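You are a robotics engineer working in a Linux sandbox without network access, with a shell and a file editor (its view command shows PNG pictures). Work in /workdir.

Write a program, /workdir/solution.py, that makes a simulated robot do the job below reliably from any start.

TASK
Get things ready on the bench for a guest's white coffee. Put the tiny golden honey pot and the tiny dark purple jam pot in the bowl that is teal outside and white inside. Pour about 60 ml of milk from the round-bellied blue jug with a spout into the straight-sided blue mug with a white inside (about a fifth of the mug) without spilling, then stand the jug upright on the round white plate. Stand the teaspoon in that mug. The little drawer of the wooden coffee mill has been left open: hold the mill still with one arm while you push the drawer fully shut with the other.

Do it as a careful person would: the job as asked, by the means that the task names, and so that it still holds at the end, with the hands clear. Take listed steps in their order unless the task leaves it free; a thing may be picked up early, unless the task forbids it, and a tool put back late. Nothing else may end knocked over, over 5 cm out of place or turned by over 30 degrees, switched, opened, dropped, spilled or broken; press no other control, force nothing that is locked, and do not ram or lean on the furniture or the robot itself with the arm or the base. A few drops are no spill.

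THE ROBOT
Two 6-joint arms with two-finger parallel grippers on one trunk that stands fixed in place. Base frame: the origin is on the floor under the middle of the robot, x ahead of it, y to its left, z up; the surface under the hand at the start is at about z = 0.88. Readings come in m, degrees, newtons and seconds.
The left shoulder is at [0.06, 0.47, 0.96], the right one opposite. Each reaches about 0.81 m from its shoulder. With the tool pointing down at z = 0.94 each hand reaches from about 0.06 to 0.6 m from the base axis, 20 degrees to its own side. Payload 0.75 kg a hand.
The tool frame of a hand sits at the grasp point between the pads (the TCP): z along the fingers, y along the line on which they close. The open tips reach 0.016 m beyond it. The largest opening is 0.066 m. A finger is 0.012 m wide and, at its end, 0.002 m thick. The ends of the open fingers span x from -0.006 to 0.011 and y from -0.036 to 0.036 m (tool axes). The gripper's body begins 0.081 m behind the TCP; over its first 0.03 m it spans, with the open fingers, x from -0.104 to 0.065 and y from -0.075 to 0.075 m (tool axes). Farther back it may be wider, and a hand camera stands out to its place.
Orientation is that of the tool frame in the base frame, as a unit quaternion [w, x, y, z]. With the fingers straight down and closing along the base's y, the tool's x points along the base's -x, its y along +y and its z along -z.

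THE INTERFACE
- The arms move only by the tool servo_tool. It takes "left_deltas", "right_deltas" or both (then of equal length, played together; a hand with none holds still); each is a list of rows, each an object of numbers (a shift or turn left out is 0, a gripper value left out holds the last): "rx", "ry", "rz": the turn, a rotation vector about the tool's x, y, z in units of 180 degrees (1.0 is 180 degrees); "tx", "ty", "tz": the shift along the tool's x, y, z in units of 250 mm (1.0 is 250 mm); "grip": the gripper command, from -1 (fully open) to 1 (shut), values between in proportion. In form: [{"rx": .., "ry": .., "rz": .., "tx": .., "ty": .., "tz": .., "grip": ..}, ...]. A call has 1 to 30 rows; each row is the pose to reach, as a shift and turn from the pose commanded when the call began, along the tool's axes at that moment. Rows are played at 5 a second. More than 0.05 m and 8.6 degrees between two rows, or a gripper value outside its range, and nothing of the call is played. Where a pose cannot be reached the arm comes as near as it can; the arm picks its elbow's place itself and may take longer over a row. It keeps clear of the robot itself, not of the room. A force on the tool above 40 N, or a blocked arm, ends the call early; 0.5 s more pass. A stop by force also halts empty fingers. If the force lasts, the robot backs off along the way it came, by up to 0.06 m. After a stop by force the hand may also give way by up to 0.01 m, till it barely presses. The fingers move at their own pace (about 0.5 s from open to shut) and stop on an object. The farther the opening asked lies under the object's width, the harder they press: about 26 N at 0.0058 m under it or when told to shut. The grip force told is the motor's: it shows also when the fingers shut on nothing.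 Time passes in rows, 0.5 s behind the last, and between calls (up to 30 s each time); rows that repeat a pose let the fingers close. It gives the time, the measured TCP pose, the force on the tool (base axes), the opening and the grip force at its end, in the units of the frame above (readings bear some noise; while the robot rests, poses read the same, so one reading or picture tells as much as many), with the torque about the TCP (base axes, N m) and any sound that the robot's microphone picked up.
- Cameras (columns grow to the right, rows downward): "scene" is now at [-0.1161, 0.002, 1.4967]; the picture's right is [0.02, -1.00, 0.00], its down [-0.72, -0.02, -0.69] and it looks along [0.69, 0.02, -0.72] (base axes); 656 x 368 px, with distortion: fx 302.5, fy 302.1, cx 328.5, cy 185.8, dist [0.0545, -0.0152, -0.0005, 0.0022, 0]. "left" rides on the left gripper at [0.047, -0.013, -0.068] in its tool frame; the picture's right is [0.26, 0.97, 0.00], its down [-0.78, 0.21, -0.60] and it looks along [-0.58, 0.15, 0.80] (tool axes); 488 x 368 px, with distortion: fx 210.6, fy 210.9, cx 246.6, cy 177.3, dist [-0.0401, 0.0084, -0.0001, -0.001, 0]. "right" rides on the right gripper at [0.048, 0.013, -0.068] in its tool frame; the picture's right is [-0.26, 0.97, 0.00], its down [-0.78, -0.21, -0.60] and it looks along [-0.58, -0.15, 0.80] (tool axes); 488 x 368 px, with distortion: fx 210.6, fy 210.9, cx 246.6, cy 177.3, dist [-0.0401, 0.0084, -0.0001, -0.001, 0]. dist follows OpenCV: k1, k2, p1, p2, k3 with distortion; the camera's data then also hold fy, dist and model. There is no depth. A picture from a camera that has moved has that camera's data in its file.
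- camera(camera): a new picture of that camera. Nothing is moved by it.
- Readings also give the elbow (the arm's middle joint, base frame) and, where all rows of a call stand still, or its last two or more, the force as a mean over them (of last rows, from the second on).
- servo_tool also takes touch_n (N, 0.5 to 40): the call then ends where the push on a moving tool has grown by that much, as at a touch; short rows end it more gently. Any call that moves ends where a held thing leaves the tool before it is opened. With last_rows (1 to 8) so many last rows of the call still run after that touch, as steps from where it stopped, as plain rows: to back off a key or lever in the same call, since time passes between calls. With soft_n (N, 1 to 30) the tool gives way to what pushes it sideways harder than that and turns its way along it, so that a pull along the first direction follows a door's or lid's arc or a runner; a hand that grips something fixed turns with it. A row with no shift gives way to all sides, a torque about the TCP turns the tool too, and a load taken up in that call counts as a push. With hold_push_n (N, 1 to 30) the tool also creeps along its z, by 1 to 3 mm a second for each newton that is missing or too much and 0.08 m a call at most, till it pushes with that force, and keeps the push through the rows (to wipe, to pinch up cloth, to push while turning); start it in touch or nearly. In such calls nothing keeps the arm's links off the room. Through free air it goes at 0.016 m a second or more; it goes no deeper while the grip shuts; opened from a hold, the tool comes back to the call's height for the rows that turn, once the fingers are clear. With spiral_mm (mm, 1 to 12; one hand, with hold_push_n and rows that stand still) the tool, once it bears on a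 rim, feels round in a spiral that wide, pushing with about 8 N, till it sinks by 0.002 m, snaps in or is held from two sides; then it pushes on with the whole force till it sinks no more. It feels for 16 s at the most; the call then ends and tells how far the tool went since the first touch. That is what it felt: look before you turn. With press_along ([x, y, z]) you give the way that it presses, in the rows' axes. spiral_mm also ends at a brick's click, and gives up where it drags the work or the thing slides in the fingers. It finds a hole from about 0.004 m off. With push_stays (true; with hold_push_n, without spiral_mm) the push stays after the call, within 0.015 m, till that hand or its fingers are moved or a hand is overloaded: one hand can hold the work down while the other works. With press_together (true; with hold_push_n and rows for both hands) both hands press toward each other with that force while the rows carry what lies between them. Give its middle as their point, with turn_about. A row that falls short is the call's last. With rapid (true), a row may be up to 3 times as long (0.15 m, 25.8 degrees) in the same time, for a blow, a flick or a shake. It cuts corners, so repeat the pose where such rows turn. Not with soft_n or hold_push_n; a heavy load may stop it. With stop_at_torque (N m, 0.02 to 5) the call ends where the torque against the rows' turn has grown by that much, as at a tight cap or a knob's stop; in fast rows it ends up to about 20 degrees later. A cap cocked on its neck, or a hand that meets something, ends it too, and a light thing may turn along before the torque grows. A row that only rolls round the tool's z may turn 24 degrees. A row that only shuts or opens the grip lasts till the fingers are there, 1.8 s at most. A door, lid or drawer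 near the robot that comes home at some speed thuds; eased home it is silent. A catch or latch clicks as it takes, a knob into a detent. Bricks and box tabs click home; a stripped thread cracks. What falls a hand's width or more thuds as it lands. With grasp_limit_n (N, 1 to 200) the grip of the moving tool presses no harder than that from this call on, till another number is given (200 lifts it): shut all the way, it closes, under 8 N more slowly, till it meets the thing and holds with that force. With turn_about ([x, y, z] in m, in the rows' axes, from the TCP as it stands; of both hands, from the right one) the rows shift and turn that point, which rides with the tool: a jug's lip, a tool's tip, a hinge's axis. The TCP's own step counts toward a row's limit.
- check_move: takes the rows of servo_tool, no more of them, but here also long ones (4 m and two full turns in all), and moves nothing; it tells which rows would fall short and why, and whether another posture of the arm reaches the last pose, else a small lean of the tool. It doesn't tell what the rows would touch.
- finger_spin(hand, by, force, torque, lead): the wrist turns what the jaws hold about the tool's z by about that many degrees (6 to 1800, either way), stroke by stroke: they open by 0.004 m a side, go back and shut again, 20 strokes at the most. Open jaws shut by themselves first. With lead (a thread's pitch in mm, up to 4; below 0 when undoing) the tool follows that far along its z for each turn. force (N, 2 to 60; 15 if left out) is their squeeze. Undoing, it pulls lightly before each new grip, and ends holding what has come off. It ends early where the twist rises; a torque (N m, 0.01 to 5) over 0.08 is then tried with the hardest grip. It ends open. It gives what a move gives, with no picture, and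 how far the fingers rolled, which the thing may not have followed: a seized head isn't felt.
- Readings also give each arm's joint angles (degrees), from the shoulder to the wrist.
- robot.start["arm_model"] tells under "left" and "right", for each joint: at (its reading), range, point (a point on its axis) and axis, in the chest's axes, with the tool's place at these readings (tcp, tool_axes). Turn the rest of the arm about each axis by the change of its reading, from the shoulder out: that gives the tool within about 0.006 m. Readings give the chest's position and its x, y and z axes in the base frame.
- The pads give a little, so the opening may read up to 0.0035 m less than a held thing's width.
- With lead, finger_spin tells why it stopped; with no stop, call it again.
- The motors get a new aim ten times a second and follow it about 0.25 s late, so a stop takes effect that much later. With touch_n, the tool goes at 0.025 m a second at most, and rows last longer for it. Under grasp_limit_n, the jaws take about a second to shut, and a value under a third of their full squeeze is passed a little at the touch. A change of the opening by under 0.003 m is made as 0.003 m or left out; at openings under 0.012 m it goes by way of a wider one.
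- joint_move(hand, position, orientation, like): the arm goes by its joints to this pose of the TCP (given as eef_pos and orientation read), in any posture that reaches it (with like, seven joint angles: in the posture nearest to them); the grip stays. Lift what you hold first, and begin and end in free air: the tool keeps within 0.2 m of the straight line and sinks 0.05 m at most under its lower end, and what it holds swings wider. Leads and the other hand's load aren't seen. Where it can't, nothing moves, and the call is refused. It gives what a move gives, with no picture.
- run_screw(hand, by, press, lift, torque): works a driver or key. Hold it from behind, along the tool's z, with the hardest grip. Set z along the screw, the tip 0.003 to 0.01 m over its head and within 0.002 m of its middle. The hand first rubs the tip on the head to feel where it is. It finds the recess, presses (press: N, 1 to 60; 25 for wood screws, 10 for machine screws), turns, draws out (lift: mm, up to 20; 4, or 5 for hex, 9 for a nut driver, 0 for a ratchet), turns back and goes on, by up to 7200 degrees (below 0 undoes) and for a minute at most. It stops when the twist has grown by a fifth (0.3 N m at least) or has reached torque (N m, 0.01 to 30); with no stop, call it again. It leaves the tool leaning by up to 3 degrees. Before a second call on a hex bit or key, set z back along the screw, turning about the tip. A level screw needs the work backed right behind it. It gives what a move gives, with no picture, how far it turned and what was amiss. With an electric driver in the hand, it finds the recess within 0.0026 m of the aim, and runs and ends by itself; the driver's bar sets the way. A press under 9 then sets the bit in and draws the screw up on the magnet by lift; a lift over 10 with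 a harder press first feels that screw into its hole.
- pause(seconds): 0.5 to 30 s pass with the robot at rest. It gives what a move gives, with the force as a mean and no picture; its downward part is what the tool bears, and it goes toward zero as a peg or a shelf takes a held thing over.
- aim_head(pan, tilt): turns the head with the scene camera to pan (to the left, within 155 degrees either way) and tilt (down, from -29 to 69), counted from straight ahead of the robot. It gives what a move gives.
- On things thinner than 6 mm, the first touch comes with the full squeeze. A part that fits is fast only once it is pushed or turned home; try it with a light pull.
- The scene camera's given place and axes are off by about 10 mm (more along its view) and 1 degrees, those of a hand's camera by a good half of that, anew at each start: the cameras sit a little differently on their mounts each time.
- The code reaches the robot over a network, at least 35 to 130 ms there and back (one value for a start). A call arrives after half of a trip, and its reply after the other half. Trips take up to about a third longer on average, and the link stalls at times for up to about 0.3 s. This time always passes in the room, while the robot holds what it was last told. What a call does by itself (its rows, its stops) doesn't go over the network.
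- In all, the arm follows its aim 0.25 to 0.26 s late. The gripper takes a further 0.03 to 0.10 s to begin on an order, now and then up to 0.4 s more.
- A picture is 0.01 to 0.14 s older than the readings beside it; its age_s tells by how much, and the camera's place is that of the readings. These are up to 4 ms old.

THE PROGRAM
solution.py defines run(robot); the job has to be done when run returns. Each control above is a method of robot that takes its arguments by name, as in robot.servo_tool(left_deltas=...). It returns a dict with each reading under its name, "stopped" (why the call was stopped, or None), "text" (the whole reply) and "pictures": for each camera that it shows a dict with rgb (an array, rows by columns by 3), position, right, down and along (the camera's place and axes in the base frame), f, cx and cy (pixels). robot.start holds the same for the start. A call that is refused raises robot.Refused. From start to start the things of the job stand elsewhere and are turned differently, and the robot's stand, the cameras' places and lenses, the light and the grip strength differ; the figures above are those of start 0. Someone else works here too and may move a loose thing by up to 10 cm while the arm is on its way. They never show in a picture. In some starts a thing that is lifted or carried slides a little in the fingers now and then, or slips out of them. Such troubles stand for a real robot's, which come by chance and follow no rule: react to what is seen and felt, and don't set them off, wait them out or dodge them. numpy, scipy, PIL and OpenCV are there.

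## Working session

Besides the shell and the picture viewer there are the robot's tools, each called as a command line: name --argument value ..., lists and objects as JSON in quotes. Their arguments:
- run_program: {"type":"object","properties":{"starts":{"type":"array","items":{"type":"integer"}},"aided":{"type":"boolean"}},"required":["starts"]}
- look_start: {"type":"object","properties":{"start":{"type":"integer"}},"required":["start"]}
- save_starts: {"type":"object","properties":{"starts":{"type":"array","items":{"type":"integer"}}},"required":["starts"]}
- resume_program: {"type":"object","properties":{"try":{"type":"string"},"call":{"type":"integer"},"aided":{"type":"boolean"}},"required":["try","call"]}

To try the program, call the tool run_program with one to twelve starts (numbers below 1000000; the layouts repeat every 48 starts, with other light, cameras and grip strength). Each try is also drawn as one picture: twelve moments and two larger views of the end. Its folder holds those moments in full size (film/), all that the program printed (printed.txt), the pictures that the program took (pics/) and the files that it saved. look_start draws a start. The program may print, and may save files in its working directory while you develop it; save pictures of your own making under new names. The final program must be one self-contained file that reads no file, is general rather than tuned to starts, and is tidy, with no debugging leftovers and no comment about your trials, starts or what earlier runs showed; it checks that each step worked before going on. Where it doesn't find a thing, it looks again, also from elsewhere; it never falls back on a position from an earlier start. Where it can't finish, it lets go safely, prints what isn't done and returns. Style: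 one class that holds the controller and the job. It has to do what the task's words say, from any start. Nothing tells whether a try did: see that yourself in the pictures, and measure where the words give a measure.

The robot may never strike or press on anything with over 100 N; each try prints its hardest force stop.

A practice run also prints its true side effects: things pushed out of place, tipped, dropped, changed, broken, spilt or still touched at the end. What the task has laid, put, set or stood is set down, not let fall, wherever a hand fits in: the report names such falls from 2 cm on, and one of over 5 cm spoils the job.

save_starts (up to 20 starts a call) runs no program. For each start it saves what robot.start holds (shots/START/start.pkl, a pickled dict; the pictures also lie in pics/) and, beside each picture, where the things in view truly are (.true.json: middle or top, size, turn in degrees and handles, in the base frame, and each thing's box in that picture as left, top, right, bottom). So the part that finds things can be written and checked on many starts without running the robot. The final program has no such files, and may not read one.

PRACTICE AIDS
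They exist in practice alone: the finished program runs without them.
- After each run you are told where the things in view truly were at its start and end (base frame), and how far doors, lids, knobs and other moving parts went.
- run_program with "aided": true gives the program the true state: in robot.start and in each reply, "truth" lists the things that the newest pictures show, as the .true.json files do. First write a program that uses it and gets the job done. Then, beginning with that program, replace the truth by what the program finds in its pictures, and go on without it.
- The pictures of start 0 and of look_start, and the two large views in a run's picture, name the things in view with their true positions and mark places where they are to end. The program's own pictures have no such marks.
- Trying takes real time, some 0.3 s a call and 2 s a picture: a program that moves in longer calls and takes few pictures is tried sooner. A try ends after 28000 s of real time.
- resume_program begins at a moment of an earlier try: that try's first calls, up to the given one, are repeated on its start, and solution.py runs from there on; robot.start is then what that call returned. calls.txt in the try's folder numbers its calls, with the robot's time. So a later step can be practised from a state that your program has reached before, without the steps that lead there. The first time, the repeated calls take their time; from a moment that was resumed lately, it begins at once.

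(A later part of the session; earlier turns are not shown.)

```bash
cd /workdir/dev; cat src/c_vision.py
```

```text
    # ------------------------------------------------------------------ pictures

    def colour_maps(self, camera, rgb):
        """How much each pixel is of each colour, judged against the colour of the bench."""
        logs = np.log(cv2.GaussianBlur(rgb.astype(np.float32), (0, 0), 0.7) + 4)
        tone = np.dstack([logs[..., 0] - logs[..., 1], logs[..., 2] - logs[..., 1], logs[..., 1]])
        bench = self.bench_colour.get(camera, np.array([0.33, -0.54, 4.7]))
        some = tone[::4, ::4].reshape(-1, 3)
        for window in (1,) if camera in self.bench_colour else (2, 1.5, 1):
            alike = (np.abs(some - bench) < (0.07 * window, 0.13 * window, 0.7)).all(1)
            if alike.mean() > 0.05:
                bench = np.median(some[alike], 0)
        self.bench_colour.setdefault(camera, bench)
        red, blue, light = cv2.split(tone - bench.astype(np.float32))
        maps = {"blue": ramp(blue - np.clip(-1.6 * red, 0, 0.55), 0.08, 0.22) * ramp(red, 0.2, 0.08),
                "teal": ramp(red, -0.33, -0.45) * ramp(blue, 0.75, 0.6) * ramp(blue, 0, 0.15),
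                "gold": ramp(blue + 0.7 * np.maximum(red, 0), -0.12, -0.32) * ramp(red, -0.3, -0.15)}
        maps["white"] = (ramp(blue, 0.16, 0.3) * ramp(red, -0.05, -0.15) * ramp(light, -1.0, -0.6)
                         * (1 - maps["blue"]) * (1 - maps["teal"]))
        maps["wood"] = ramp(red, 0.1, 0.2) * (1 - maps["gold"])
        maps["purple"] = maps["wood"] * ramp(blue, -0.25, 0) * ramp(light, -0.6, -0.9)
        maps["dark"] = ramp(light, -0.6, -1.1) * ramp(red, 0.3, 0.15) * ramp(blue, 0.85, 0.7)
        maps["bench"] = ramp(np.abs(red + 0.5 * blue), 0.14, 0.07) * ramp(np.abs(blue - 0.05), 0.33, 0.2)
        small = cv2.medianBlur(np.ascontiguousarray(rgb[::2, ::2]), 11 if camera == "scene" else 41)
        odd = logs - np.log(cv2.resize(small, rgb.shape[1::-1]).astype(np.float32) + 4)
        odd = np.hypot(2.5 * np.maximum(odd[..., 2] - odd[..., 0], 0), np.maximum(np.abs(odd[..., 1]) - 0.2, 0))
        maps["steel"] = np.maximum(ramp(odd, 0.2, 0.55), 1 - maps["bench"])
        return maps

    def view(self, camera, picture=None):
        """Take a picture and prepare it for fitting."""
        if picture is None:
            picture = self.robot.camera(camera=camera)["pictures"][camera]
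        given = np.eye(4)
        given[:3] = np.array([picture[key] for key in ("right", "down", "along", "position")]).T
        given[:3, :3] = Rotation.from_matrix(given[:3, :3]).as_matrix()
        if camera in HANDS:
            q = self.joints(camera)
            given = np.linalg.inv(self.read_tool(camera, q)) @ given
            travel = min(1.0, np.abs(q - self.last_view.get(camera, q)).max() / (20 * DEG) + 0.2)
            self.loosen(camera + " base", 0.7 * travel, 0.1 * travel)
            self.last_view[camera] = q
        rgb = picture["rgb"]
        view = Record(camera=camera, given=given, lens=picture, size=rgb.shape[:2],
                      maps=self.colour_maps(camera, rgb),
                      shade=np.sqrt(cv2.GaussianBlur(rgb.astype(np.float32), (0, 0), 0.6) + 2) / 4)
        self.aim(view)
        self.calibrate(view)
        return view

    def camera_pose(self, view):
        pose = view.given @ nudge(self.state[self.slot[view.camera]])
        return self.tool(view.camera) @ pose if view.camera in HANDS else pose

    def aim(self, view):
        """Bring a view's camera pose up to date with the calibration."""
        view.pose = self.camera_pose(view)
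        view.back = np.linalg.inv(view.pose)

    @staticmethod
    def project(view, points):
        x, y, z = moved(view.back, points).T
        x, y = x / np.maximum(z, 0.01), y / np.maximum(z, 0.01)
        lens = view.lens
        k1, k2, p1, p2 = lens.get("dist", np.zeros(4))[:4]
        square = np.minimum(x * x + y * y, 3)
        gain = 1 + k1 * square + k2 * square ** 2 + 2 * (p1 * y + p2 * x)
        return np.c_[lens["cx"] + lens["f"] * (x * gain + p2 * square),
                     lens["cy"] + lens.get("fy", lens["f"]) * (y * gain + p1 * square)]

    @staticmethod
    def sample(image, pixels):
        pixels = pixels.astype(np.float32)
        return cv2.remap(image, pixels[..., 0], pixels[..., 1], cv2.INTER_LINEAR)

    def hulls(self, view, name, pose, pieces=None):
        """The picture outlines of a thing's convex pieces."""
        result, eye = [], (view.pose - pose)[:3, 3] @ pose[:3, 2]
        for colour, points in self.things[name].pieces if pieces is None else pieces:
            from_below = np.ptp(points[:, 2]) == 0 and eye < points[0, 2]
            points = moved(pose, points)
            if colour != "any" and (from_below or moved(view.back, points)[:, 2].min() < 0.012):
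                colour = "any"
            pixels = self.project(view, points)
            corners = cv2.convexHull(pixels.astype(np.float32), returnPoints=False)[:, 0]
            pixels = pixels[corners]
            if (pixels.max(0) > 0).all() and (pixels.min(0) < view.size[::-1]).all():
                if moved(view.back, points)[:, 2].max() > 0.02:
                    result.append(Record(name=name, colour=colour, points=points[corners], pixels=pixels))
        return result

    def finger_hulls(self, view, side):
        """The outlines of a finger in its own hand's camera: the tip, and the rest as a screen."""
        tip = [[-2.3, 0, 16], [7.5, 0, 16], [7.5, 1, 16], [-2.3, 1, 16]]
        middle = [[-8.3, 0, -15], [10, 0, -15], [14.4, 12.7, -15], [-8, 12.7, -15]]
        root = [[-18, -1, -55], [16, -1, -55], [27, 32, -55], [-18, 32, -55]]
        pieces = [(colour, (np.array(points) * MM + (0, self.width(view.camera) / 2, 0)) * (1, side, 1))
                  for colour, points in (("dark", tip + middle), ("any", middle + root))]
        return self.hulls(view, "fingers", self.tool(view.camera), pieces)

    @staticmethod
    def paint(hulls, size, origin=0.0, scale=1.0):
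        labels = np.full(size, -1, np.int16)
        for i, hull in enumerate(hulls):
            cv2.fillConvexPoly(labels, np.int32((hull.pixels - origin) * scale * 8), i, shift=3)
        return labels

    def screen(self, view, fingers=True):
        """The pixels that the robot's own parts may hide."""
        hidden = np.zeros(view.size, np.uint8)
        for hand in HANDS:
            if hand != view.camera:
                centres, radii = self.arm_balls(hand, self.joints(hand), self.width(hand))
                depths = moved(view.back, centres)[:, 2]
                for pixel, depth, radius in zip(self.project(view, centres), depths, radii):
                    if depth > 0.04:
                        cv2.circle(hidden, tuple(map(int, pixel)), int(view.lens["f"] * (1.15 * radius + 0.003) / depth), 1, -1)
            elif fingers:
                own = self.paint(self.finger_hulls(view, 1) + self.finger_hulls(view, -1), view.size)
                hidden |= cv2.dilate(np.uint8(own >= 0), np.ones((9, 9)))
        return hidden > 0

    def range_to(self, view, name, pose):
        """A thing's distance from the camera, for the order of drawing; flat things go first."""
        if name == "drawer":
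            pose = pose @ shift(y=-0.05)
        far = np.linalg.norm(pose[:2, 3] - view.pose[:2, 3])
        under = {"plate": 1.0, "bowl": 0.06, "spoon": 0.05}.get(name, 0.0)
        return -1.0 if self.things[name].holder in HANDS else far + under

    def scenery(self, view, names):
        """The outlines of these things from far to near, each with its range."""
        hulls = []
        for name in names:
            pose = self.pose(name)
            for hull in self.hulls(view, name, pose):
                hull.range = self.range_to(view, name, pose)
                hulls.append(hull)
        return sorted(hulls, key=lambda hull: -hull.range)

    def ranges(self, view, names):
        """For each pixel, the range of the nearest of these things."""
        hulls = self.scenery(view, names)
        return np.array([hull.range for hull in hulls] + [9.0], np.float32)[self.paint(hulls, view.size)]

    def match(self, view, hulls, reach, hidden):
        """Slide outlines over the picture to where they fit best.

        Gives the step in pixels, a score up to 1, the share and the pixels in sight, and the pixels explained.
        """
        coloured = [hull for hull in hulls if hull.colour != "any"]
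        nothing = Record(step=np.zeros(2), score=0.0, share=0.0, area=0.0, explained=0.0)
        if not coloured:
            return nothing
        pixels = np.concatenate([hull.pixels for hull in coloured])
        low, high = np.maximum(pixels.min(0), -150), np.minimum(pixels.max(0), np.add(view.size[::-1], 150))
        area = min(np.prod(high - low), 2 * sum(cv2.contourArea(np.float32(hull.pixels)) for hull in coloured))
        scale = min(1.0, 36 / np.sqrt(area + 1))
        origin, size, pad = low - 5 / scale, np.int32((high - low) * scale + 11), int(np.ceil(reach * scale))
        colours = np.array([hull.colour for hull in hulls] + ["none"])[self.paint(hulls, size[::-1], origin, scale)]
        body = (colours != "none") & (colours != "any")
        if not body.any():
            return nothing
        window = np.c_[np.eye(2) * scale, pad - origin * scale]

        def cut(image):
            return cv2.warpAffine(image, window, tuple(size + 2 * pad))

        def total(image, mask):
            return cv2.matchTemplate(image, np.float32(mask), cv2.TM_CCORR)

        clear = cut(np.uint8(~hidden)).astype(np.float32)
        score, weights, explained = 0.0, 0.0, 0.0
        for colour in np.unique(colours[body]):
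            inside = colours == colour
            around = (cv2.dilate(np.uint8(inside), np.ones((7, 7))) > 0) & ~inside & (colours != "any")
            amount = cut(view.maps[colour]) * clear
            found, visible = total(amount, inside), total(clear, inside)
            stray = (total(amount, around) + 0.03 * around.sum()) / (total(clear, around) + 0.06 * around.sum() + 1e-3)
            weight = inside.sum() ** 0.25
            score += weight * (found / (visible + 0.05 * inside.sum()) - stray)
            weights += weight
            explained += 2.5 * found - visible
        best = np.unravel_index(np.argmax(score), score.shape)
        in_sight = total(clear, body)[best]
        return Record(step=(np.array(best[::-1]) - pad) / scale, score=1.1 * score[best] / weights,
                      share=in_sight / body.sum(), area=in_sight / scale ** 2, explained=explained[best] / scale ** 2)

    def outline(self, view, hulls, hidden):
        """Points along the visible colour borders: hull, place in the room, pixel and normal."""
        labels = self.paint(hulls, view.size)
        colours = np.unique([hull.colour for hull in hulls] + ["none"], return_inverse=True)[1]
        rows = [np.zeros((0, 8))]
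        for i, hull in enumerate(hulls):
            if hull.colour == "any":
                continue
            sides = np.roll(hull.pixels, -1, 0) - hull.pixels
            lengths = np.hypot(*sides.T) + 1e-9
            marks = np.r_[0, np.cumsum(lengths)]
            along = np.arange(1.5, marks[-1], 3.0)
            side = np.searchsorted(marks, along) - 1
            share = ((along - marks[side]) / lengths[side])[:, None]
            pixels = hull.pixels[side] + sides[side] * share
            normals = sides[side][:, ::-1] * (1, -1) / lengths[side, None]
            points = hull.points[side] * (1 - share) + np.roll(hull.points, -1, 0)[side] * share
            found = np.c_[np.full(len(side), i), points, pixels, normals]
            found = found[((pixels > 4) & (pixels < np.add(view.size[::-1], -5))).all(1)]
            inner, outer = (tuple(np.int32(found[:, 4:6] + found[:, 6:] * step + 0.5).T[::-1]) for step in (-1, 1.6))
            rows.append(found[(colours[labels[inner]] == colours[i]) & (colours[labels[outer]] != colours[i])
                              & (labels[outer] < i) & ~hidden[outer]])
        rows = np.concatenate(rows)
        return rows[:, 0].astype(int), rows[:, 1:4], rows[:, 4:6], rows[:, 6:]

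    def edges(self, view, colours, pixels, normals, reach):
        """Along each normal, the nearby edge where the colour ends, and the trust in it."""
        steps = np.arange(-reach - 3, reach + 3.1, 0.5)
        lines = pixels[:, None] + normals[:, None] * steps[:, None]
        shade = sum(self.sample(view.shade, lines + side * normals[:, None, ::-1] * (1, -1)) for side in (-1, 0, 1)) / 3
        slope = np.linalg.norm(shade[:, 8:-4] - shade[:, 4:-8], axis=2)
        amount = np.zeros(lines.shape[:2])
        for colour in np.unique(colours):
            amount[colours == colour] = self.sample(view.maps[colour], lines[colours == colour])
        sums = np.cumsum(amount, 1)
        drop = (sums[:, 5:-7] - sums[:, :-12] - sums[:, 12:] + sums[:, 7:-5]) / 5
        steps, rows = steps[6:-6], np.arange(len(pixels))
        merit = np.minimum(slope, 1.5) * np.clip(drop + 0.15, 0, 0.7) * np.exp(-0.8 * (steps / reach) ** 2)
        best = np.clip(merit.argmax(1), 1, len(steps) - 2)
        for _ in range(2):
            best = np.clip(best + np.argmax([slope[rows, best + k] for k in (-1, 0, 1)], 0) - 1, 1, len(steps) - 2)
        before, peak, after = (slope[rows, best + k] for k in (-1, 0, 1))
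        offset = steps[best] + 0.25 * np.clip((before - after) / np.minimum(before - 2 * peak + after, -1e-6), -1, 1)
        return pixels + normals * offset[:, None], ramp(peak, 0.15, 0.5) * ramp(drop[rows, best], 0.02, 0.35)

    def slopes(self, view, names, points, normals):
        """How far points of things move along their picture normals with each entry of the state."""
        here = self.project(view, points)
        push = np.stack([((self.project(view, points + step * 1e-5) - here) * normals).sum(1) for step in np.eye(3)], 1) / 1e-5
        push = np.c_[push, np.cross(points, push)]
        result = -push @ self.sensitivity(lambda: self.camera_pose(view), self.blocks_of(view.camera))
        for name in np.unique(names):
            if name == "fingers":
                own = self.sensitivity(lambda: self.tool(view.camera), self.blocks_of(view.camera))
            else:
                own = self.sensitivity(lambda: self.pose(name), self.blocks_of(name))
            result[names == name] += push[names == name] @ own
        return result

    def correct(self, view, prior, slopes, misses, weights, tolerance):
        """Robust Kalman step from the prior state; gives the new covariance and what is still missed."""
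        misses = misses + slopes @ (self.state - prior)
        step = self.state - prior
        for width in (4, 2, 1.3, 1, 1):
            trust = weights / (1 + ((misses - slopes @ step) / (tolerance * width)) ** 2)
            gain = np.eye(len(prior)) + self.covariance @ (slopes.T @ (slopes * trust[:, None]))
            step = np.linalg.solve(gain, self.covariance @ (slopes.T @ (trust * misses)))
        self.state = prior + step
        self.aim(view)
        return np.linalg.solve(gain, self.covariance), misses - slopes @ step

    def spot(self, view, names):
        """Match things near where they are expected: their marks in the picture, and those that are gone."""
        hidden = self.screen(view, fingers="fingers" not in names)
        ranges = self.ranges(view, self.known())
        marks, gone = [], []
        for name in names:
            if name == "fingers":
                groups = [(self.finger_hulls(view, side), hidden) for side in (1, -1)]
            else:
                hulls = self.scenery(view, ["mill", "drawer"] if name == "mill" else [name])
                groups = [(hulls, hidden | (ranges < min(hull.range for hull in hulls) - 1e-4))] if hulls else []
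            for hulls, covered in groups:
                if not hulls:
                    continue
                point = np.mean([hull.points.mean(0) for hull in hulls[:1 if name == "fingers" else None]], 0)
                slopes = self.slopes(view, np.array([name] * 2), np.array([point] * 2), np.eye(2))
                reach = np.clip(3 * np.sqrt(np.diag(slopes @ self.covariance @ slopes.T).max()) + 3, 5, 50)
                fit = self.match(view, hulls, reach, covered)
                if (fit.share > 0.3 or fit.area > 5000) and fit.score > 0.38:
                    size = np.ptp(np.concatenate([hull.pixels for hull in hulls]), axis=0).min()
                    marks.append(Record(name=name, slopes=slopes, step=fit.step, score=fit.score,
                                        spread=(1.5 + 0.03 * min(size, 150)) / fit.share))
                elif fit.share > 0.6 and fit.score < 0.25:
                    gone.append(name)
                self.debug("spot", view, name, fit.step.round(), round(fit.score, 2), round(fit.share, 2), round(reach))
        return marks, gone

    def fit(self, view, marks, prior):
        """Move the state from the prior to the marks and on to the edges; gives its covariance and how well things fit."""
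        self.state = prior.copy()
        spread = np.repeat([mark.spread for mark in marks], 2)
        self.correct(view, prior, np.concatenate([mark.slopes for mark in marks]),
                     np.concatenate([mark.step for mark in marks]), spread ** -2, 2 * spread)
        spotted = [mark.name for mark in marks]
        spotted += ["drawer"] * ("mill" in spotted)
        hidden = self.screen(view, fingers="fingers" not in spotted)
        for reach in (8, 4, 3):
            if "fingers" in spotted:
                hulls = self.finger_hulls(view, 1) + self.finger_hulls(view, -1)
            else:
                hulls = self.scenery(view, [name for name in self.known() if name not in view.gone])
            for hull in hulls:
                hull.colour = hull.colour if hull.name in spotted else "any"
            index, points, pixels, normals = self.outline(view, hulls, hidden)
            if len(index) < 8:
                self.state = prior
                return self.covariance, {}
            owners, colours = (np.array([getattr(hull, key) for hull in hulls])[index] for key in ("name", "colour"))
            found, trust = self.edges(view, colours, pixels, normals, reach)
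            noise = np.hypot(0.4, 0.4 * MM * view.lens["f"] / moved(view.back, points)[:, 2])
            names, group, counts = np.unique(owners, return_inverse=True, return_counts=True)
            weights = trust * np.minimum(0.5, 14 / counts[group]) / noise ** 2
            covariance, left = self.correct(view, prior, self.slopes(view, owners, points, normals),
                                            ((found - self.project(view, points)) * normals).sum(1),
                                            weights, noise * (0.5 + reach / 4))
        shares = np.bincount(group, (trust > 0.2) & (np.abs(left) < 2 * noise + 0.5)) / counts
        return (covariance + covariance.T) / 2, dict(zip(names[counts > 8].tolist(), shares[counts > 8]))

    def register(self, view, names=None):
        """Fit the expected things to a view and update the state; notes which were seen or are gone."""
        if names is None:
            names = [name for name in self.known() if self.things[name].holder in (None,) + HANDS]
        prior = self.state.copy()
        self.aim(view)
        marks, view.gone = self.spot(view, names)
        view.seen = {}
        while marks:
            covariance, seen = self.fit(view, marks, prior)
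            misfits = [mark for mark in marks if seen.get(mark.name, 1) < 0.35]
            if not misfits:
                self.covariance, view.seen = covariance, seen
                break
            worst = min(misfits, key=lambda mark: mark.score)
            marks, self.state = [mark for mark in marks if mark is not worst], prior
            view.gone.append(worst.name)
        self.aim(view)
        self.debug("register", view)
        return view

    def calibrate(self, view):
        """Find where a hand's camera sits from its open fingers, unless that is known or they fit badly."""
        if view.camera in self.uncalibrated and self.width(view.camera) > 0.9 * OPEN:
            state, covariance = self.state.copy(), self.covariance.copy()
            if self.register(view, ["fingers"]).seen.get("fingers", 0) > 0.75:
                self.uncalibrated.remove(view.camera)
            else:
                self.state, self.covariance = state, covariance
                self.aim(view)

    def others(self, name):
        return [other for other in self.known() if name not in (other, self.things[other].holder)]

    def misleading(self, view, name):
        """The pixels that tell nothing about a thing: the robot's, and those of things that look alike."""
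        self.aim(view)
        alike = [other for other in self.others(name) if name == "spoon" or {name, other} == {"jug", "mug"}]
        return self.screen(view) | (cv2.dilate(np.uint8(self.ranges(view, alike) < 9), np.ones((5, 5))) > 0)

    def trial(self, views, name):
        """A function that matches a standing thing to the views at a place and heading, and tells how it fits."""
        thing = self.things[name]
        pieces = thing.pieces[:6] if name == "mill" else thing.pieces
        if name == "mill":
            pieces = [("wood", moved(self.own_pose("drawer"), self.things["drawer"].pieces[0][1]))] + pieces
        covers = [(self.misleading(view, name), self.ranges(view, self.others(name))) for view in views]

        def attempt(place, angle, reach):
            pose = shift(place[0], place[1], BENCH) @ turn("z", angle)
            corners = moved(shift(place[0], place[1], BENCH + thing.blob[1] * MM), np.eye(3) * (MM, MM, 0))
            sums = np.array([0, 0, 0, 0, 1e-6])
            for view, (hidden, ranges) in zip(views, covers):
                here = self.project(view, corners)
                per_metre = (here[:2] - here[2]).T / MM
                size = np.linalg.norm(per_metre) / 1.4 + 1
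                fit = self.match(view, self.hulls(view, name, pose, pieces), min(reach * size, 60),
                                 hidden | (ranges < self.range_to(view, name, pose)))
                step = np.clip(np.linalg.lstsq(per_metre, fit.step, rcond=None)[0], -2 * reach, 2 * reach)
                weight = fit.share ** 2 * min(size / 400, 1.5)
                sums += weight * np.r_[step, fit.score, 0, 1]
                sums[3] += fit.explained / (size * thing.blob[2] * MM) ** 2
            score = sums[2] / (sums[4] + 0.15)
            return Record(place=place[:2] + sums[:2] / sums[4], angle=angle, score=score, explained=sums[3],
                          merit=sums[2] if name == "spoon" else score + 0.3 * sums[3])

        return attempt

    def stand(self, name, place, angle, doubt_mm=20):
        """Take a thing to be standing on the bench about there."""
        self.assume(name, shift(place[0], place[1], BENCH) @ turn("z", angle), (doubt_mm, doubt_mm, 0.2),
                    (0.05, 0.05, 12 if self.things[name].turns > 1 else 0))

    def set_drawer(self, gap):
        self.assume("drawer", shift(y=-gap), (0, 2, 0), 0, holder="mill")

    def drawer_gap(self):
        return -self.own_pose("drawer")[1, 3]

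    def measure_drawer(self, views):
        """Find the gap by which the drawer stands open, as the one that explains the views best."""
        mill, gaps, merits = self.pose("mill"), np.arange(0, DRAWER_TRAVEL, 0.003), []
        for gap in gaps:
            self.set_drawer(gap)
            merits.append(self.trial(views, "mill")(mill[:2, 3], heading_of(mill), 0).explained)
        self.debug("drawer", (np.array(merits) - max(merits)).round(2))
        self.set_drawer(gaps[np.argmax(merits)] + 0.003)
        for view in views:
            self.register(view, ["mill"])

    def blobs(self, views, name):
        """The likeliest places on the bench for a thing, by patches of its colour in the views."""
        colour, height, radius = self.things[name].blob
        xs, ys = np.arange(0.14, 0.72, 0.005), np.arange(-0.6, 0.62, 0.005)
        places = np.c_[grid(xs, ys).T, np.full(len(xs) * len(ys), BENCH + height * MM)]
        strength, weights = 0.0, 0.3
        for view in views:
            clear = np.float32(~self.misleading(view, name))
            pixels = self.project(view, places).reshape(len(xs), len(ys), 2)
            amount, bench = (self.sample(view.maps[key] * clear, pixels) for key in (colour, "bench"))
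            patch = cv2.GaussianBlur(amount, (0, 0), radius / 9) - cv2.GaussianBlur(amount, (0, 0), radius / 4)
            strength += patch * (cv2.GaussianBlur(bench, (0, 0), 7) ** 2 if radius < 30 else 1)
            weights += cv2.GaussianBlur(self.sample(clear, pixels), (0, 0), 2)
        strength /= weights
        peaks = ((strength >= cv2.dilate(strength, np.ones((7, 7)))) & (strength > 0.003)).ravel()
        places = places[peaks][np.argsort(-strength.ravel()[peaks])]
        return places[self.distance(places * (1, 1, 0) + (0, 0, BENCH + 0.012), self.others(name), clutter=False) > 0.008]

    def search(self, views, name):
        """Look for a thing standing anywhere on the bench; tells whether it was found."""
        thing, attempt, fits = self.things[name], self.trial(views, name), []
        for place in self.blobs(views, name)[:12 if thing.turns == 1 else 7]:
            angles = np.arange(0, thing.turns, 2) * 2 * np.pi / thing.turns
            fit = max((attempt(place, angle, 0.008 + 0.4 * thing.blob[2] * MM) for angle in angles), key=lambda f: f.merit)
            angles = fit.angle + np.arange(-3, 4) * np.pi / thing.turns if thing.turns > 1 else angles
            fits.append(max((attempt(fit.place, angle, 0.006) for angle in angles), key=lambda f: f.merit))
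            self.debug("candidate", name, round(fits[-1].score, 2), round(fits[-1].merit, 2), fits[-1].place.round(3), round(fits[-1].angle / DEG))
        best = max(fits, key=lambda f: f.score, default=None)
        if best is None or best.score < thing.sure:
            return False
        self.stand(name, best.place, best.angle)
        return True

    def orient(self, views, name):
        """Try all headings of a fitted thing on the views, and fit it anew if another is better."""
        pose, attempt = self.pose(name), self.trial(views, name)
        angles = heading_of(pose) + np.arange(36) * 10 * DEG
        merits = np.array([attempt(pose[:2, 3], angle, 0).explained for angle in angles])
        self.debug("orient", name, round(angles[0] / DEG), (merits - merits[0]).round(2))
        if merits.max() > merits[0] + 0.05:
            self.stand(name, pose[:2, 3], angles[merits.argmax()], 6)
            for view in views:
                self.register(view, [name])

    def locate(self, views):
        """Find whatever is unknown or has moved, in a view of the head and views of the hands."""
        for name in self.register(views[0]).gone:
            self.things[name].pose = None
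        lost = [name for name, thing in self.things.items() if thing.pose is None and thing.blob]
        large = [name for name in lost if self.things[name].blob[2] > 30]
        if "mill" in lost:
            self.set_drawer(0.75 * DRAWER_TRAVEL)
        for names, usable in ((large, views[:1]), (lost, views)):
            found = [name for name in names if self.things[name].pose is None and self.search(usable, name)]
            self.register(views[0], found)
            for view in views[1:]:
                self.register(view)
            for name in set(found) & set(large):
                if self.things[name].turns > 1:
                    self.orient(views, name)
        if "mill" in self.known():
            self.measure_drawer(views)
```

```bash
cd /workdir/dev; cat src/d_motion.py src/e_handling.py
```

```text
    # ------------------------------------------------------------------ clearance

    def arm_balls(self, hand, q, width):
        """Centres and radii of balls that cover an arm; the fingers' come first."""
        base = self.base(hand)
        elbow, tool = self.links(base, q + self.state[self.slot[hand + " joints"]])
        finger = FINGER_BALLS + (0, width / 2, 0, 0)
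        balls = np.r_[finger, finger * (1, -1, 1, 1), HAND_BALLS]
        along = np.arange(6)[:, None] / 6
        upper = base[:3, 3] + (elbow[..., None, :3, 3] - base[:3, 3]) * along[2:]
        centres = np.concatenate([moved(tool, balls[:, :3]), moved(elbow, along * (0, 0, FOREARM)), upper], -2)
        return centres, np.r_[balls[:, 3], np.array([60, 50, 40, 32, 32, 38, 35, 35, 40, 55]) * MM]

    def distance(self, points, names, clutter=True):
        """Distance from points to the named things and to the clutter on the bench."""
        result = np.full(points.shape[:-1], 1.0, np.float32)
        points = points.astype(np.float32)
        if clutter and self.clutter is not None:
            cells = np.clip(np.int32((points[..., :2] - self.clutter.origin) / self.clutter.cell + 0.5),
                            0, np.array(self.clutter.gap.shape) - 1)
            gap = self.clutter.gap[cells[..., 0], cells[..., 1]]
            result = np.hypot(gap, np.maximum(points[..., 2] - BENCH - self.clutter.height, 0))
        for name in names:
            pose = self.pose(name).astype(np.float32)
            local = (points - pose[:3, 3]) @ pose[:3, :3]
            close = np.abs(local).max(-1) < (0.32 if name == "mill" else 0.19)
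            x, y, z = local[close].T
            for cx, cy, hx, hy, rounding, low, high, wall in self.things[name].solids.astype(np.float32):
                side = np.hypot(np.maximum(np.abs(x - cx) - hx, 0), np.maximum(np.abs(y - cy) - hy, 0)) - rounding
                side = np.maximum(side, -side - wall) if wall else side
                rise = np.maximum(low - z, z - high)
                gap = np.hypot(np.maximum(side, 0), np.maximum(rise, 0)) + np.minimum(np.maximum(side, rise), 0)
                result[close] = np.minimum(result[close], gap)
        return result

    def map_clutter(self, view):
        """Mark the parts of the bench on which something other than the things of the job lies."""
        cell, origin = 0.005, np.array([0.1, -0.8])
        xs, ys = origin[0] + cell * np.arange(150), origin[1] + cell * np.arange(320)
        places = np.c_[grid(xs, ys).T, np.full(len(xs) * len(ys), BENCH + 0.02)]
        pixels = self.project(view, places).reshape(len(xs), len(ys), 2)
        explained = cv2.dilate(np.uint8(self.ranges(view, self.known()) < 9), np.ones((9, 9))) > 0
        odd = self.sample(np.float32((view.maps["bench"] < 0.3) & ~explained & ~self.screen(view)), pixels) > 0.5
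        self.bench_front = min([self.bench_front] + [self.pose(name)[0, 3] for name in self.known()
                                                     if self.things[name].holder is None])
        odd[xs < self.bench_front] = False
        odd = cv2.morphologyEx(np.uint8(odd), cv2.MORPH_OPEN, np.ones((4, 4)))
        self.clutter = Record(origin=origin, cell=cell, height=0.055,
                              gap=cv2.distanceTransform(1 - odd, cv2.DIST_L2, 5) * cell - 0.002)
        self.debug("clutter")

    def clearance(self, hand, poses, opening, load=None, near=(), later=()):
        """The smallest gap round an arm at each tool pose; a joint near its stop counts as a small gap.

        load is a held thing's name with its pose in the tool frame. The fingers and the load may
        touch what is named in near, which may include "bench". later holds tool poses at
        which the other arm is going to be, if not where it is.
        """
        q = self.solve(hand, poses)
        reached = ~np.isnan(q[..., 0])
        result, q = np.full(reached.shape, -1.0), q[reached]
        if not len(q):
            return result
        centres, radii = self.arm_balls(hand, q, opening)
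        count = 2 * len(FINGER_BALLS)
        if load is not None:
            balls = self.things[load[0]].balls
            centres = np.concatenate([moved((poses @ load[1])[reached], balls[:, :3]), centres], -2)
            radii, count = np.r_[balls[:, 3], radii], count + len(balls)
        names = [name for name in self.known()
                 if self.things[name].holder not in HANDS and (load is None or name != load[0])]
        gaps = np.c_[self.distance(centres[:, :count], [name for name in names if name not in near]),
                     self.distance(centres[:, count:], names)]
        above = centres[..., 2] - BENCH
        above[:, :count] += "bench" in near
        gaps = np.minimum(gaps, above) - radii
        other = HANDS[hand == "left"]
        for posture in self.solve(other, later) if len(later) else [self.joints(other)]:
            for centre, radius in zip(*self.arm_balls(other, posture, self.width(other))):
                if np.linalg.norm(centres[:, -12] - centre, axis=-1).min() < 0.45:
                    gaps = np.minimum(gaps, np.linalg.norm(centres - centre, axis=-1) - radii - radius - 0.015)
        stops = np.minimum(q - JOINT_LOW, JOINT_HIGH - q) * (0.1, 0.1, 0.06, 0.1, 0.14, 0.1)
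        result[reached] = np.minimum(gaps.min(-1), stops.min(-1))
        return result

    def load(self, hand):
        name = self.held(hand)
        return name and (name, self.own_pose(name))

    # ------------------------------------------------------------------ moving

    @staticmethod
    def line(start, goal, step=0.01):
        """Tool poses along the straight way, without its start."""
        length, angle = apart(start, goal)
        count = int(max(length, 0.16 * angle) / step) + 1
        shares = np.arange(1, count + 1)[:, None] / count
        poses = shift(*(start[:3, 3] + shares * (goal - start)[:3, 3]).T)
        swing = Rotation.from_matrix(goal[:3, :3] @ start[:3, :3].T).as_rotvec()
        poses[:, :3, :3] = Rotation.from_rotvec(shares * swing).as_matrix() @ start[:3, :3]
        return poses

    def route(self, hand, goal, upright=False):
        """A free way of the tool to a pose; with upright the tool turns about the vertical only."""
        start, load = self.tool(hand), self.load(hand)
        opening = max(self.width(hand), self.opening[hand])
        ends = np.array([start, goal])
        end_gaps = self.clearance(hand, ends, opening, load)

        def passable(poses, margin):
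            away = np.linalg.norm(poses[:, None, :3, 3] - ends[:, :3, 3], axis=-1)
            needed = np.minimum((end_gaps - 0.003 + 0.2 * away).min(1), margin)
            return self.clearance(hand, poses, opening, load) > np.maximum(needed, -0.03)

        def smooth(poses):
            return np.abs(np.diff(self.solve(hand, poses), axis=0)).max() < 25 * DEG

        nodes = np.array([start, goal, shift(z=0.06) @ start, shift(z=0.06) @ goal])
        for margin, count, scatter in ((0.025, 60, 1.0), (0.018, 160, 1.6), (0.008, 300, 2.5)):
            straight = self.line(start, goal, 0.003)
            extra = straight[self.random.integers(len(straight), size=count)]
            swings = self.random.normal(size=(count, 3)) * scatter * ((0, 0, 0.5) if upright else (0.25, 0.25, 0.5))
            extra[:, :3, :3] = Rotation.from_rotvec(swings).as_matrix() @ extra[:, :3, :3]
            extra[:, :3, 3] += self.random.normal(size=(count, 3)) * scatter * 0.05 + (0, 0, 0.04 * scatter)
            extra[:, :2, 3] += (SHOULDER[hand] - extra[:, :3, 3])[:, :2] * self.random.random((count, 1)) * 0.08 * scatter
            nodes = np.concatenate([nodes, extra[passable(extra, margin) & (extra[:, 0, 3] > 0.16)]])
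            lengths, angles = apart(nodes[:, None], nodes[None])
            q = self.solve(hand, nodes)
            strokes = np.nan_to_num(np.abs(q[:, None] - q).max(-1), nan=9.0)
            costs = np.maximum(lengths, 0.3 * angles) + 0.05 * strokes + 0.02
            costs[(strokes > 150 * DEG) | (angles > 170 * DEG)] = np.inf
            cleared = {}
            for _ in range(200):
                totals, before = dijkstra(costs, indices=1, return_predecessors=True)
                if np.isinf(totals[0]):
                    break
                path, node = [], 0
                while node != 1:
                    edge = (node, before[node])
                    if edge not in cleared:
                        poses = self.line(*nodes[list(edge)])
                        if not (smooth(np.r_[nodes[node][None], poses]) and passable(poses, margin).all()):
                            costs[edge] = costs[edge[::-1]] = np.inf
                            break
                        cleared[edge] = poses
                    path.append(cleared[edge])
                    node = edge[1]
                else:
                    return np.concatenate(path)
        raise Trouble(f"the {hand} arm has no free way")

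    def lag(self, hand, q, rising):
        """How far from their command friction and weight leave the joints, by the way they last turned."""
        elbow, tool = self.links(np.eye(4), q)
        lever = np.hypot(*(tool @ shift(z=-0.12))[:2, 3]) + 0.6 * np.hypot(*elbow[:2, 3])
        usual = np.where(rising, (-0.22, 0.15, 0, -0.22, -0.22, -0.22), (0.22, 0.5 + 3.5 * lever, 0.8, 0.22, 0.22, 0.22))
        return usual * DEG + np.where(rising, *self.trim[hand])

    def place_joints(self, hand, q):
        """Go to joint angles by the robot's own joint move, which also sets the command anew."""
        pose = self.read_tool(hand, q)
        self.now = self.robot.joint_move(
            hand=hand, position=pose[:3, 3].tolist(),
            orientation=np.roll(Rotation.from_matrix(pose[:3, :3]).as_quat(), 1).tolist(),
            like=np.insert(q * SENSE[hand] / DEG, 2, 0).tolist())
        self.command[hand] = q

    def play(self, hand, commands, **options):
        """Send joint commands as rows of tool poses."""
        for part in np.array_split(commands, (len(commands) + 29) // 30):
            steps = np.linalg.inv(self.read_tool(hand, self.command[hand])) @ self.read_tool(hand, part)
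            values = np.c_[steps[:, :3, 3] / 0.25, Rotation.from_matrix(steps[:, :3, :3]).as_rotvec() / np.pi,
                           np.full(len(part), 1 - 2 * self.opening[hand] / OPEN)]
            rows = [dict(zip(("tx", "ty", "tz", "rx", "ry", "rz", "grip"), row)) for row in values.tolist()]
            self.now = self.robot.servo_tool(**{hand + "_deltas": rows}, **options)
            self.command[hand], stopped = part[-1], self.now["stopped"]
            if stopped:
                q = self.joints(hand)
                self.command[hand] = q - self.lag(hand, q, self.rising[hand])
                self.place_joints(hand, self.command[hand])
                raise Trouble(f"the {hand} arm was stopped: {stopped}")

    def follow(self, hand, path, pace=1.0, free=True):
        """Move along true tool poses, leading each joint by its lag; in free air the lag is learned."""
        wanted = self.solve(hand, path)
        if np.isnan(wanted).any():
            raise Trouble(f"the {hand} arm does not reach")
        commands, rising, anchor = [self.command[hand]], self.rising[hand], self.joints(hand)
        for q in wanted:
            moving = np.abs(q - anchor) > 0.1 * DEG
            rising, anchor = np.where(moving, q > anchor, rising), np.where(moving, q, anchor)
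            commands.append(q - self.lag(hand, q, rising))
        commands = np.array(commands)
        given, true = self.read_tool(hand, commands), np.r_[self.tool(hand)[None], path]
        efforts = [np.abs(np.diff(commands, axis=0)).max(1) / (13 * DEG)]
        for poses, share in ((given, 1.0), (true, pace)):
            lengths, angles = apart(poses[1:], poses[:-1])
            efforts += [lengths / (0.045 * share), angles / (7.8 * DEG * share)]
        efforts = np.r_[0, np.cumsum(np.max(efforts, 0) + 1e-6)]
        marks = np.linspace(0, efforts[-1], int(efforts[-1]) + 2)[1:]
        if len(marks) > 3:
            marks = np.r_[0.4 * marks[0], marks[:-1], 0.3 * marks[-2] + 0.7 * marks[-1], marks[-1]]
        self.rising[hand] = rising
        self.play(hand, np.array([np.interp(marks, efforts, joint) for joint in commands.T]).T)
        if free:
            misses = np.clip(self.joints(hand) - wanted[-1], -1.5 * DEG, 1.5 * DEG)
            self.trim[hand] = np.clip(self.trim[hand] + [misses * rising, misses * ~rising], -3.5 * DEG, 3.5 * DEG)

    def settle(self, hand, goal, tolerance):
        """Take out what is left between the tool and its goal; a stretched arm is allowed more."""
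        tolerance += 0.0015 * ramp(self.joints(hand)[2], 60 * DEG, 35 * DEG)
        for _ in range(3):
            length, angle = apart(self.tool(hand), goal)
            if max(length, 0.08 * angle) < tolerance:
                break
            self.follow(hand, goal[None])
        self.debug("settle", hand, ((self.tool(hand) - goal)[:3, 3] / MM).round(1), (self.trim[hand] / DEG).round(1).tolist())

    def slide(self, hand, goal, pace, free=True):
        """Move straight toward a tool pose."""
        self.follow(hand, self.line(self.tool(hand), goal, 0.003), pace, free)

    def reach(self, hand, goal, tolerance=0.0015):
        self.slide(hand, goal, 0.4)
        self.settle(hand, goal, tolerance)

    def withdraw(self, hand):
        """Draw the fingers back along themselves, as far as the arm can."""
        path = self.tool(hand) @ shift(z=-np.arange(1, 15) * 0.005)
        path = path[np.cumsum(np.isnan(self.solve(hand, path)[:, 0])) == 0]
        if len(path):
            self.follow(hand, path, 0.4, free=False)

    def travel(self, hand, goal, tolerance=0.008):
        """Move to a tool pose by a free way; the jug tips no more than it does at the ends, and goes gently."""
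        load = self.held(hand)
        self.follow(hand, self.route(hand, goal, upright=load == "jug"), {None: 1.0, "jug": 0.5}.get(load, 0.75))
        self.settle(hand, goal, tolerance)

    def grip(self, hand, opening):
        self.opening[hand] = opening
        self.play(hand, self.command[hand][None])

    @staticmethod
    def lookout(hand, closer=0.0):
        """Where a hand waits: out of the head's sight, with its camera on the middle of the bench."""
        side = 1 if hand == "left" else -1
        return shift(0.27, (0.36 - closer) * side, BENCH + 0.29) @ pointing((150 * closer - 62) * DEG * side, 18 * DEG)

    def park(self, hand, closer=0.0):
        """Go to the lookout; a hand with the jug goes near it and keeps the jug upright."""
        goal, load = self.lookout(hand, closer), self.load(hand)
        if load and load[0] == "jug":
            goals = self.tool_for("jug", shift(0.3, goal[1, 3], BENCH + 0.1) @ turn("z", np.arange(12) * 30 * DEG))
            goal = goals[self.merit(hand, goals, self.clearance(hand, goals, self.width(hand), load)).argmax()]
        if apart(self.tool(hand), goal)[0] > 0.05:
            self.travel(hand, goal, 0.05)
        if not load and self.opening[hand] < OPEN:
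            self.grip(hand, OPEN)


    # ------------------------------------------------------------------ finding, picking and placing

    def glance(self, *needed):
        """Check the things' places with the head's camera, and survey the bench if anything is amiss."""
        if not set(needed) <= set(self.known()) or self.doubted or self.register(self.view("scene")).gone:
            self.survey(*needed)

    def survey(self, *needed):
        """Bring the things' places up to date; look again, from elsewhere, for needed ones that are missing."""
        free = [hand for hand in HANDS if self.held(hand) is None]
        for pan, tilt, closer in ((0, 46, 0.0), (20, 50, 0.12), (-20, 50, 0.2)):
            for hand in HANDS:
                self.park(hand, closer * (hand in free))
            if np.abs(np.subtract(self.now["head pan, tilt"], (pan, tilt))).max() > 1:
                self.now = self.robot.aim_head(pan=pan, tilt=tilt)
            for name in self.doubted:
                self.things[name].pose = None
            self.doubted.clear()
            views = [self.view(camera) for camera in ["scene"] + free]
            self.locate(views)
            if self.known():
                self.map_clutter(views[0])
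            self.debug("places")
            missing = [name for name in needed if name not in self.known()]
            if not missing:
                return
        raise Trouble("cannot find the " + " and the ".join(missing))

    def look(self, hand, name=None, doubt_mm=2.0):
        """Fit a hand's near view to the thing that it goes for, and to what the hands carry."""
        if name is not None:
            self.loosen(name, (doubt_mm, doubt_mm, 0), (0, 0, doubt_mm / 3 * (self.things[name].turns > 1)))
        for load in filter(None, map(self.held, HANDS)):
            self.loosen(load, 2, (1.5, 2.5, 1.5))
        view = self.register(self.view(hand))
        if name in view.gone or view.seen.get(name, 1) < 0.4:
            self.doubted.add(name)
            raise Trouble(f"the {name} is not where it was")
        return view

    def grasp_gaps(self, hand, poses, opening, near):
        """The least clearance at tool poses and on the way in to them."""
        gaps = self.clearance(hand, poses, opening, near=near)
        for back in (0.03, 0.065):
            good = gaps > 0
            gaps[good] = np.minimum(gaps[good], self.clearance(hand, poses[good] @ shift(z=-back), opening, near=near))
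        return gaps

    def load_gaps(self, hand, name, grasps, stations, opening):
        """The least clearance of each grasp (rows) for each series (columns) of stations of the held thing."""
        gaps = np.ones((len(grasps), len(stations)))
        owns = np.broadcast_to(np.linalg.inv(grasps)[:, None], gaps.shape + (4, 4))
        for station in np.moveaxis(stations, 1, 0):
            good = gaps > 0
            poses = (station @ grasps[:, None])[good]
            gaps[good] = np.minimum(gaps[good], self.clearance(hand, poses, opening, (name, owns[good])))
        return gaps

    def merit(self, hand, poses, gaps):
        """How good tool poses are: room enough, an elbow that isn't stretched and a short way there."""
        q = np.nan_to_num(self.solve(hand, poses), nan=-9.0)
        strokes = np.abs(q - self.joints(hand)).max(-1)
        return np.minimum(gaps, ROOM) - 0.001 * strokes - 0.012 * ramp(q[..., 2], 46 * DEG, 22 * DEG)

    def place_merits(self, hand, name, grasps, place):
        """The merit of each grasp (rows) for each of a place's goals (columns)."""
        goals = self.frame(place.holder) @ place.goals
        poses = goals @ grasps[:, None]
        gaps = self.load_gaps(hand, name, grasps, shift(z=place.above) @ goals[:, None], place.opening)
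        free = gaps > 0
        gaps[free] = np.minimum(gaps[free], self.grasp_gaps(hand, poses[free], place.opening, (name, "bench")))
        return np.where(gaps > 0, self.merit(hand, poses, gaps) - place.costs, -1)

    def choose_grasp(self, name, grip, place):
        """The hand and grasp that suit best, both where a thing is and at the place where it is to go."""
        options, poses = [], self.pose(name) @ grip.grasps
        for hand in HANDS:
            gaps = self.grasp_gaps(hand, poses, grip.opening, (name, "bench"))
            merits = np.where(gaps > 0, self.merit(hand, poses, gaps) - grip.costs, -1)
            best = np.argsort(-merits)[:30]
            merits = merits[best] + self.place_merits(hand, name, grip.grasps[best], place).max(1, initial=-1)
            options.append((merits.max(), hand, grip.grasps[best[merits.argmax()]]))
        merit, hand, grasp = max(options, key=lambda option: option[0])
        self.debug("note", "choose", name, hand, round(merit, 4), (grasp[:3, 2]).round(2), (grasp[:3, 0]).round(2))
        if merit < -0.5:
            raise Trouble(f"no hand has room to move the {name}")
        return hand, grasp

    def clasp(self, hand, name, grasp, grip):
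        """Go in to a grasp by sight and close the fingers on the thing."""
        self.opening[hand] = grip.opening
        self.travel(hand, self.pose(name) @ grasp @ shift(z=-0.065))
        for back, doubt in ((0.03, 8.0), (0.0, 1.5)):
            self.look(hand, name, doubt)
            goal = self.pose(name) @ grasp @ shift(z=-back)
            aside = np.linalg.inv(self.tool(hand)) @ goal
            if np.hypot(*aside[:2, 3]) > 0.003:
                self.reach(hand, goal @ shift(z=-aside[2, 3]), tolerance=0.002)
            self.reach(hand, goal)
        self.look(hand, name, 1.5)
        self.settle(hand, self.pose(name) @ grasp, 0.002)
        self.grip(hand, 0.0)
        self.least_width[hand] = grip.widths[0]
        self.debug("note", "gripped", name, self.width(hand), self.now[hand + "_gripper_force"])
        if not grip.widths[0] < self.width(hand) < grip.widths[1]:
            self.grip(hand, grip.opening)
            self.doubted.add(name)
            raise Trouble(f"the {name} is not between the fingers")

    def pick(self, hand, name, grasp, grip):
        """Take a thing, lift it off and see how it sits in the hand."""
        self.clasp(hand, name, grasp, grip)
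        self.things[name].taken_from = self.pose(name)[:3, 3]
        self.assume(name, np.linalg.inv(self.tool(hand)) @ self.pose(name), (1, 2, 1), 1.5, holder=hand)
        self.slide(hand, shift(z=0.03) @ self.tool(hand), 0.3)
        self.check_load(hand)
        self.look(hand)

    def check_load(self, hand):
        if self.width(hand) < self.least_width[hand]:
            raise Trouble(f"the {self.held(hand)} has slipped out")

    def tool_for(self, name, pose):
        """The tool pose that puts a held thing at a pose."""
        return pose @ np.linalg.inv(self.own_pose(name))

    def set_down(self, name, place):
        """Carry a held thing to the best of a place's goals, lower it by sight and let it go."""
        hand = self.things[name].holder
        merits = self.place_merits(hand, name, np.linalg.inv(self.own_pose(name))[None], place)[0]
        if merits.max(initial=-1) < -0.5:
            raise Trouble(f"there is no room to set the {name} down")

        def over(height):
            return self.tool_for(name, shift(z=height) @ self.frame(place.holder) @ place.goals[merits.argmax()])

        self.travel(hand, over(place.above))
        self.look(hand, place.holder, 8.0)
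        self.settle(hand, over(place.above), 0.004)
        self.reach(hand, over(0.012), tolerance=0.003)
        self.look(hand, place.holder)
        self.settle(hand, over(0.012), 0.0015)
        self.check_load(hand)
        self.slide(hand, over(-0.002), 0.12, free=False)
        pose = np.linalg.inv(self.frame(place.holder)) @ self.pose(name)
        self.debug("note", "set down", name, (pose[:3, 3] / MM).round(1), pose[:3, 2].round(2))
        self.grip(hand, place.opening)
        self.assume(name, pose, (3, 3, 1), (1, 1, 3), place.holder)
        self.withdraw(hand)

    def move(self, name, grip, place):
        """Take a thing, unless it is in a hand already, and set it down at a place."""
        if self.things[name].holder not in HANDS:
            hand, grasp = self.choose_grasp(name, grip, place)
            self.pick(hand, name, grasp, grip)
        hand = self.things[name].holder
        self.set_down(name, place)
        return hand

    def bench_place(self, name):
        """Free places on the bench round a thing; nearer ones cost less."""
        steps = np.arange(-3, 4) * 0.035
        x, y, heading = grid(steps, steps, np.arange(18) * 20 * DEG)
        thing = self.things[name]
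        here, balls = thing.taken_from if thing.holder in HANDS else self.pose(name)[:3, 3], thing.balls
        goals = shift(here[0] + x, here[1] + y, BENCH) @ turn("z", heading)
        gaps = (self.distance(moved(goals, balls[:, :3]), self.others(name)) - balls[:, 3]).min(1)
        free = (gaps > 0.012) & (goals[:, 0, 3] > self.bench_front - 0.005)
        costs = 0.04 * np.hypot(x, y) + 0.004 * ramp(gaps, 0.03, 0.012)
        return Record(holder=None, goals=goals[free], costs=costs[free], above=0.04, opening=OPEN)
```

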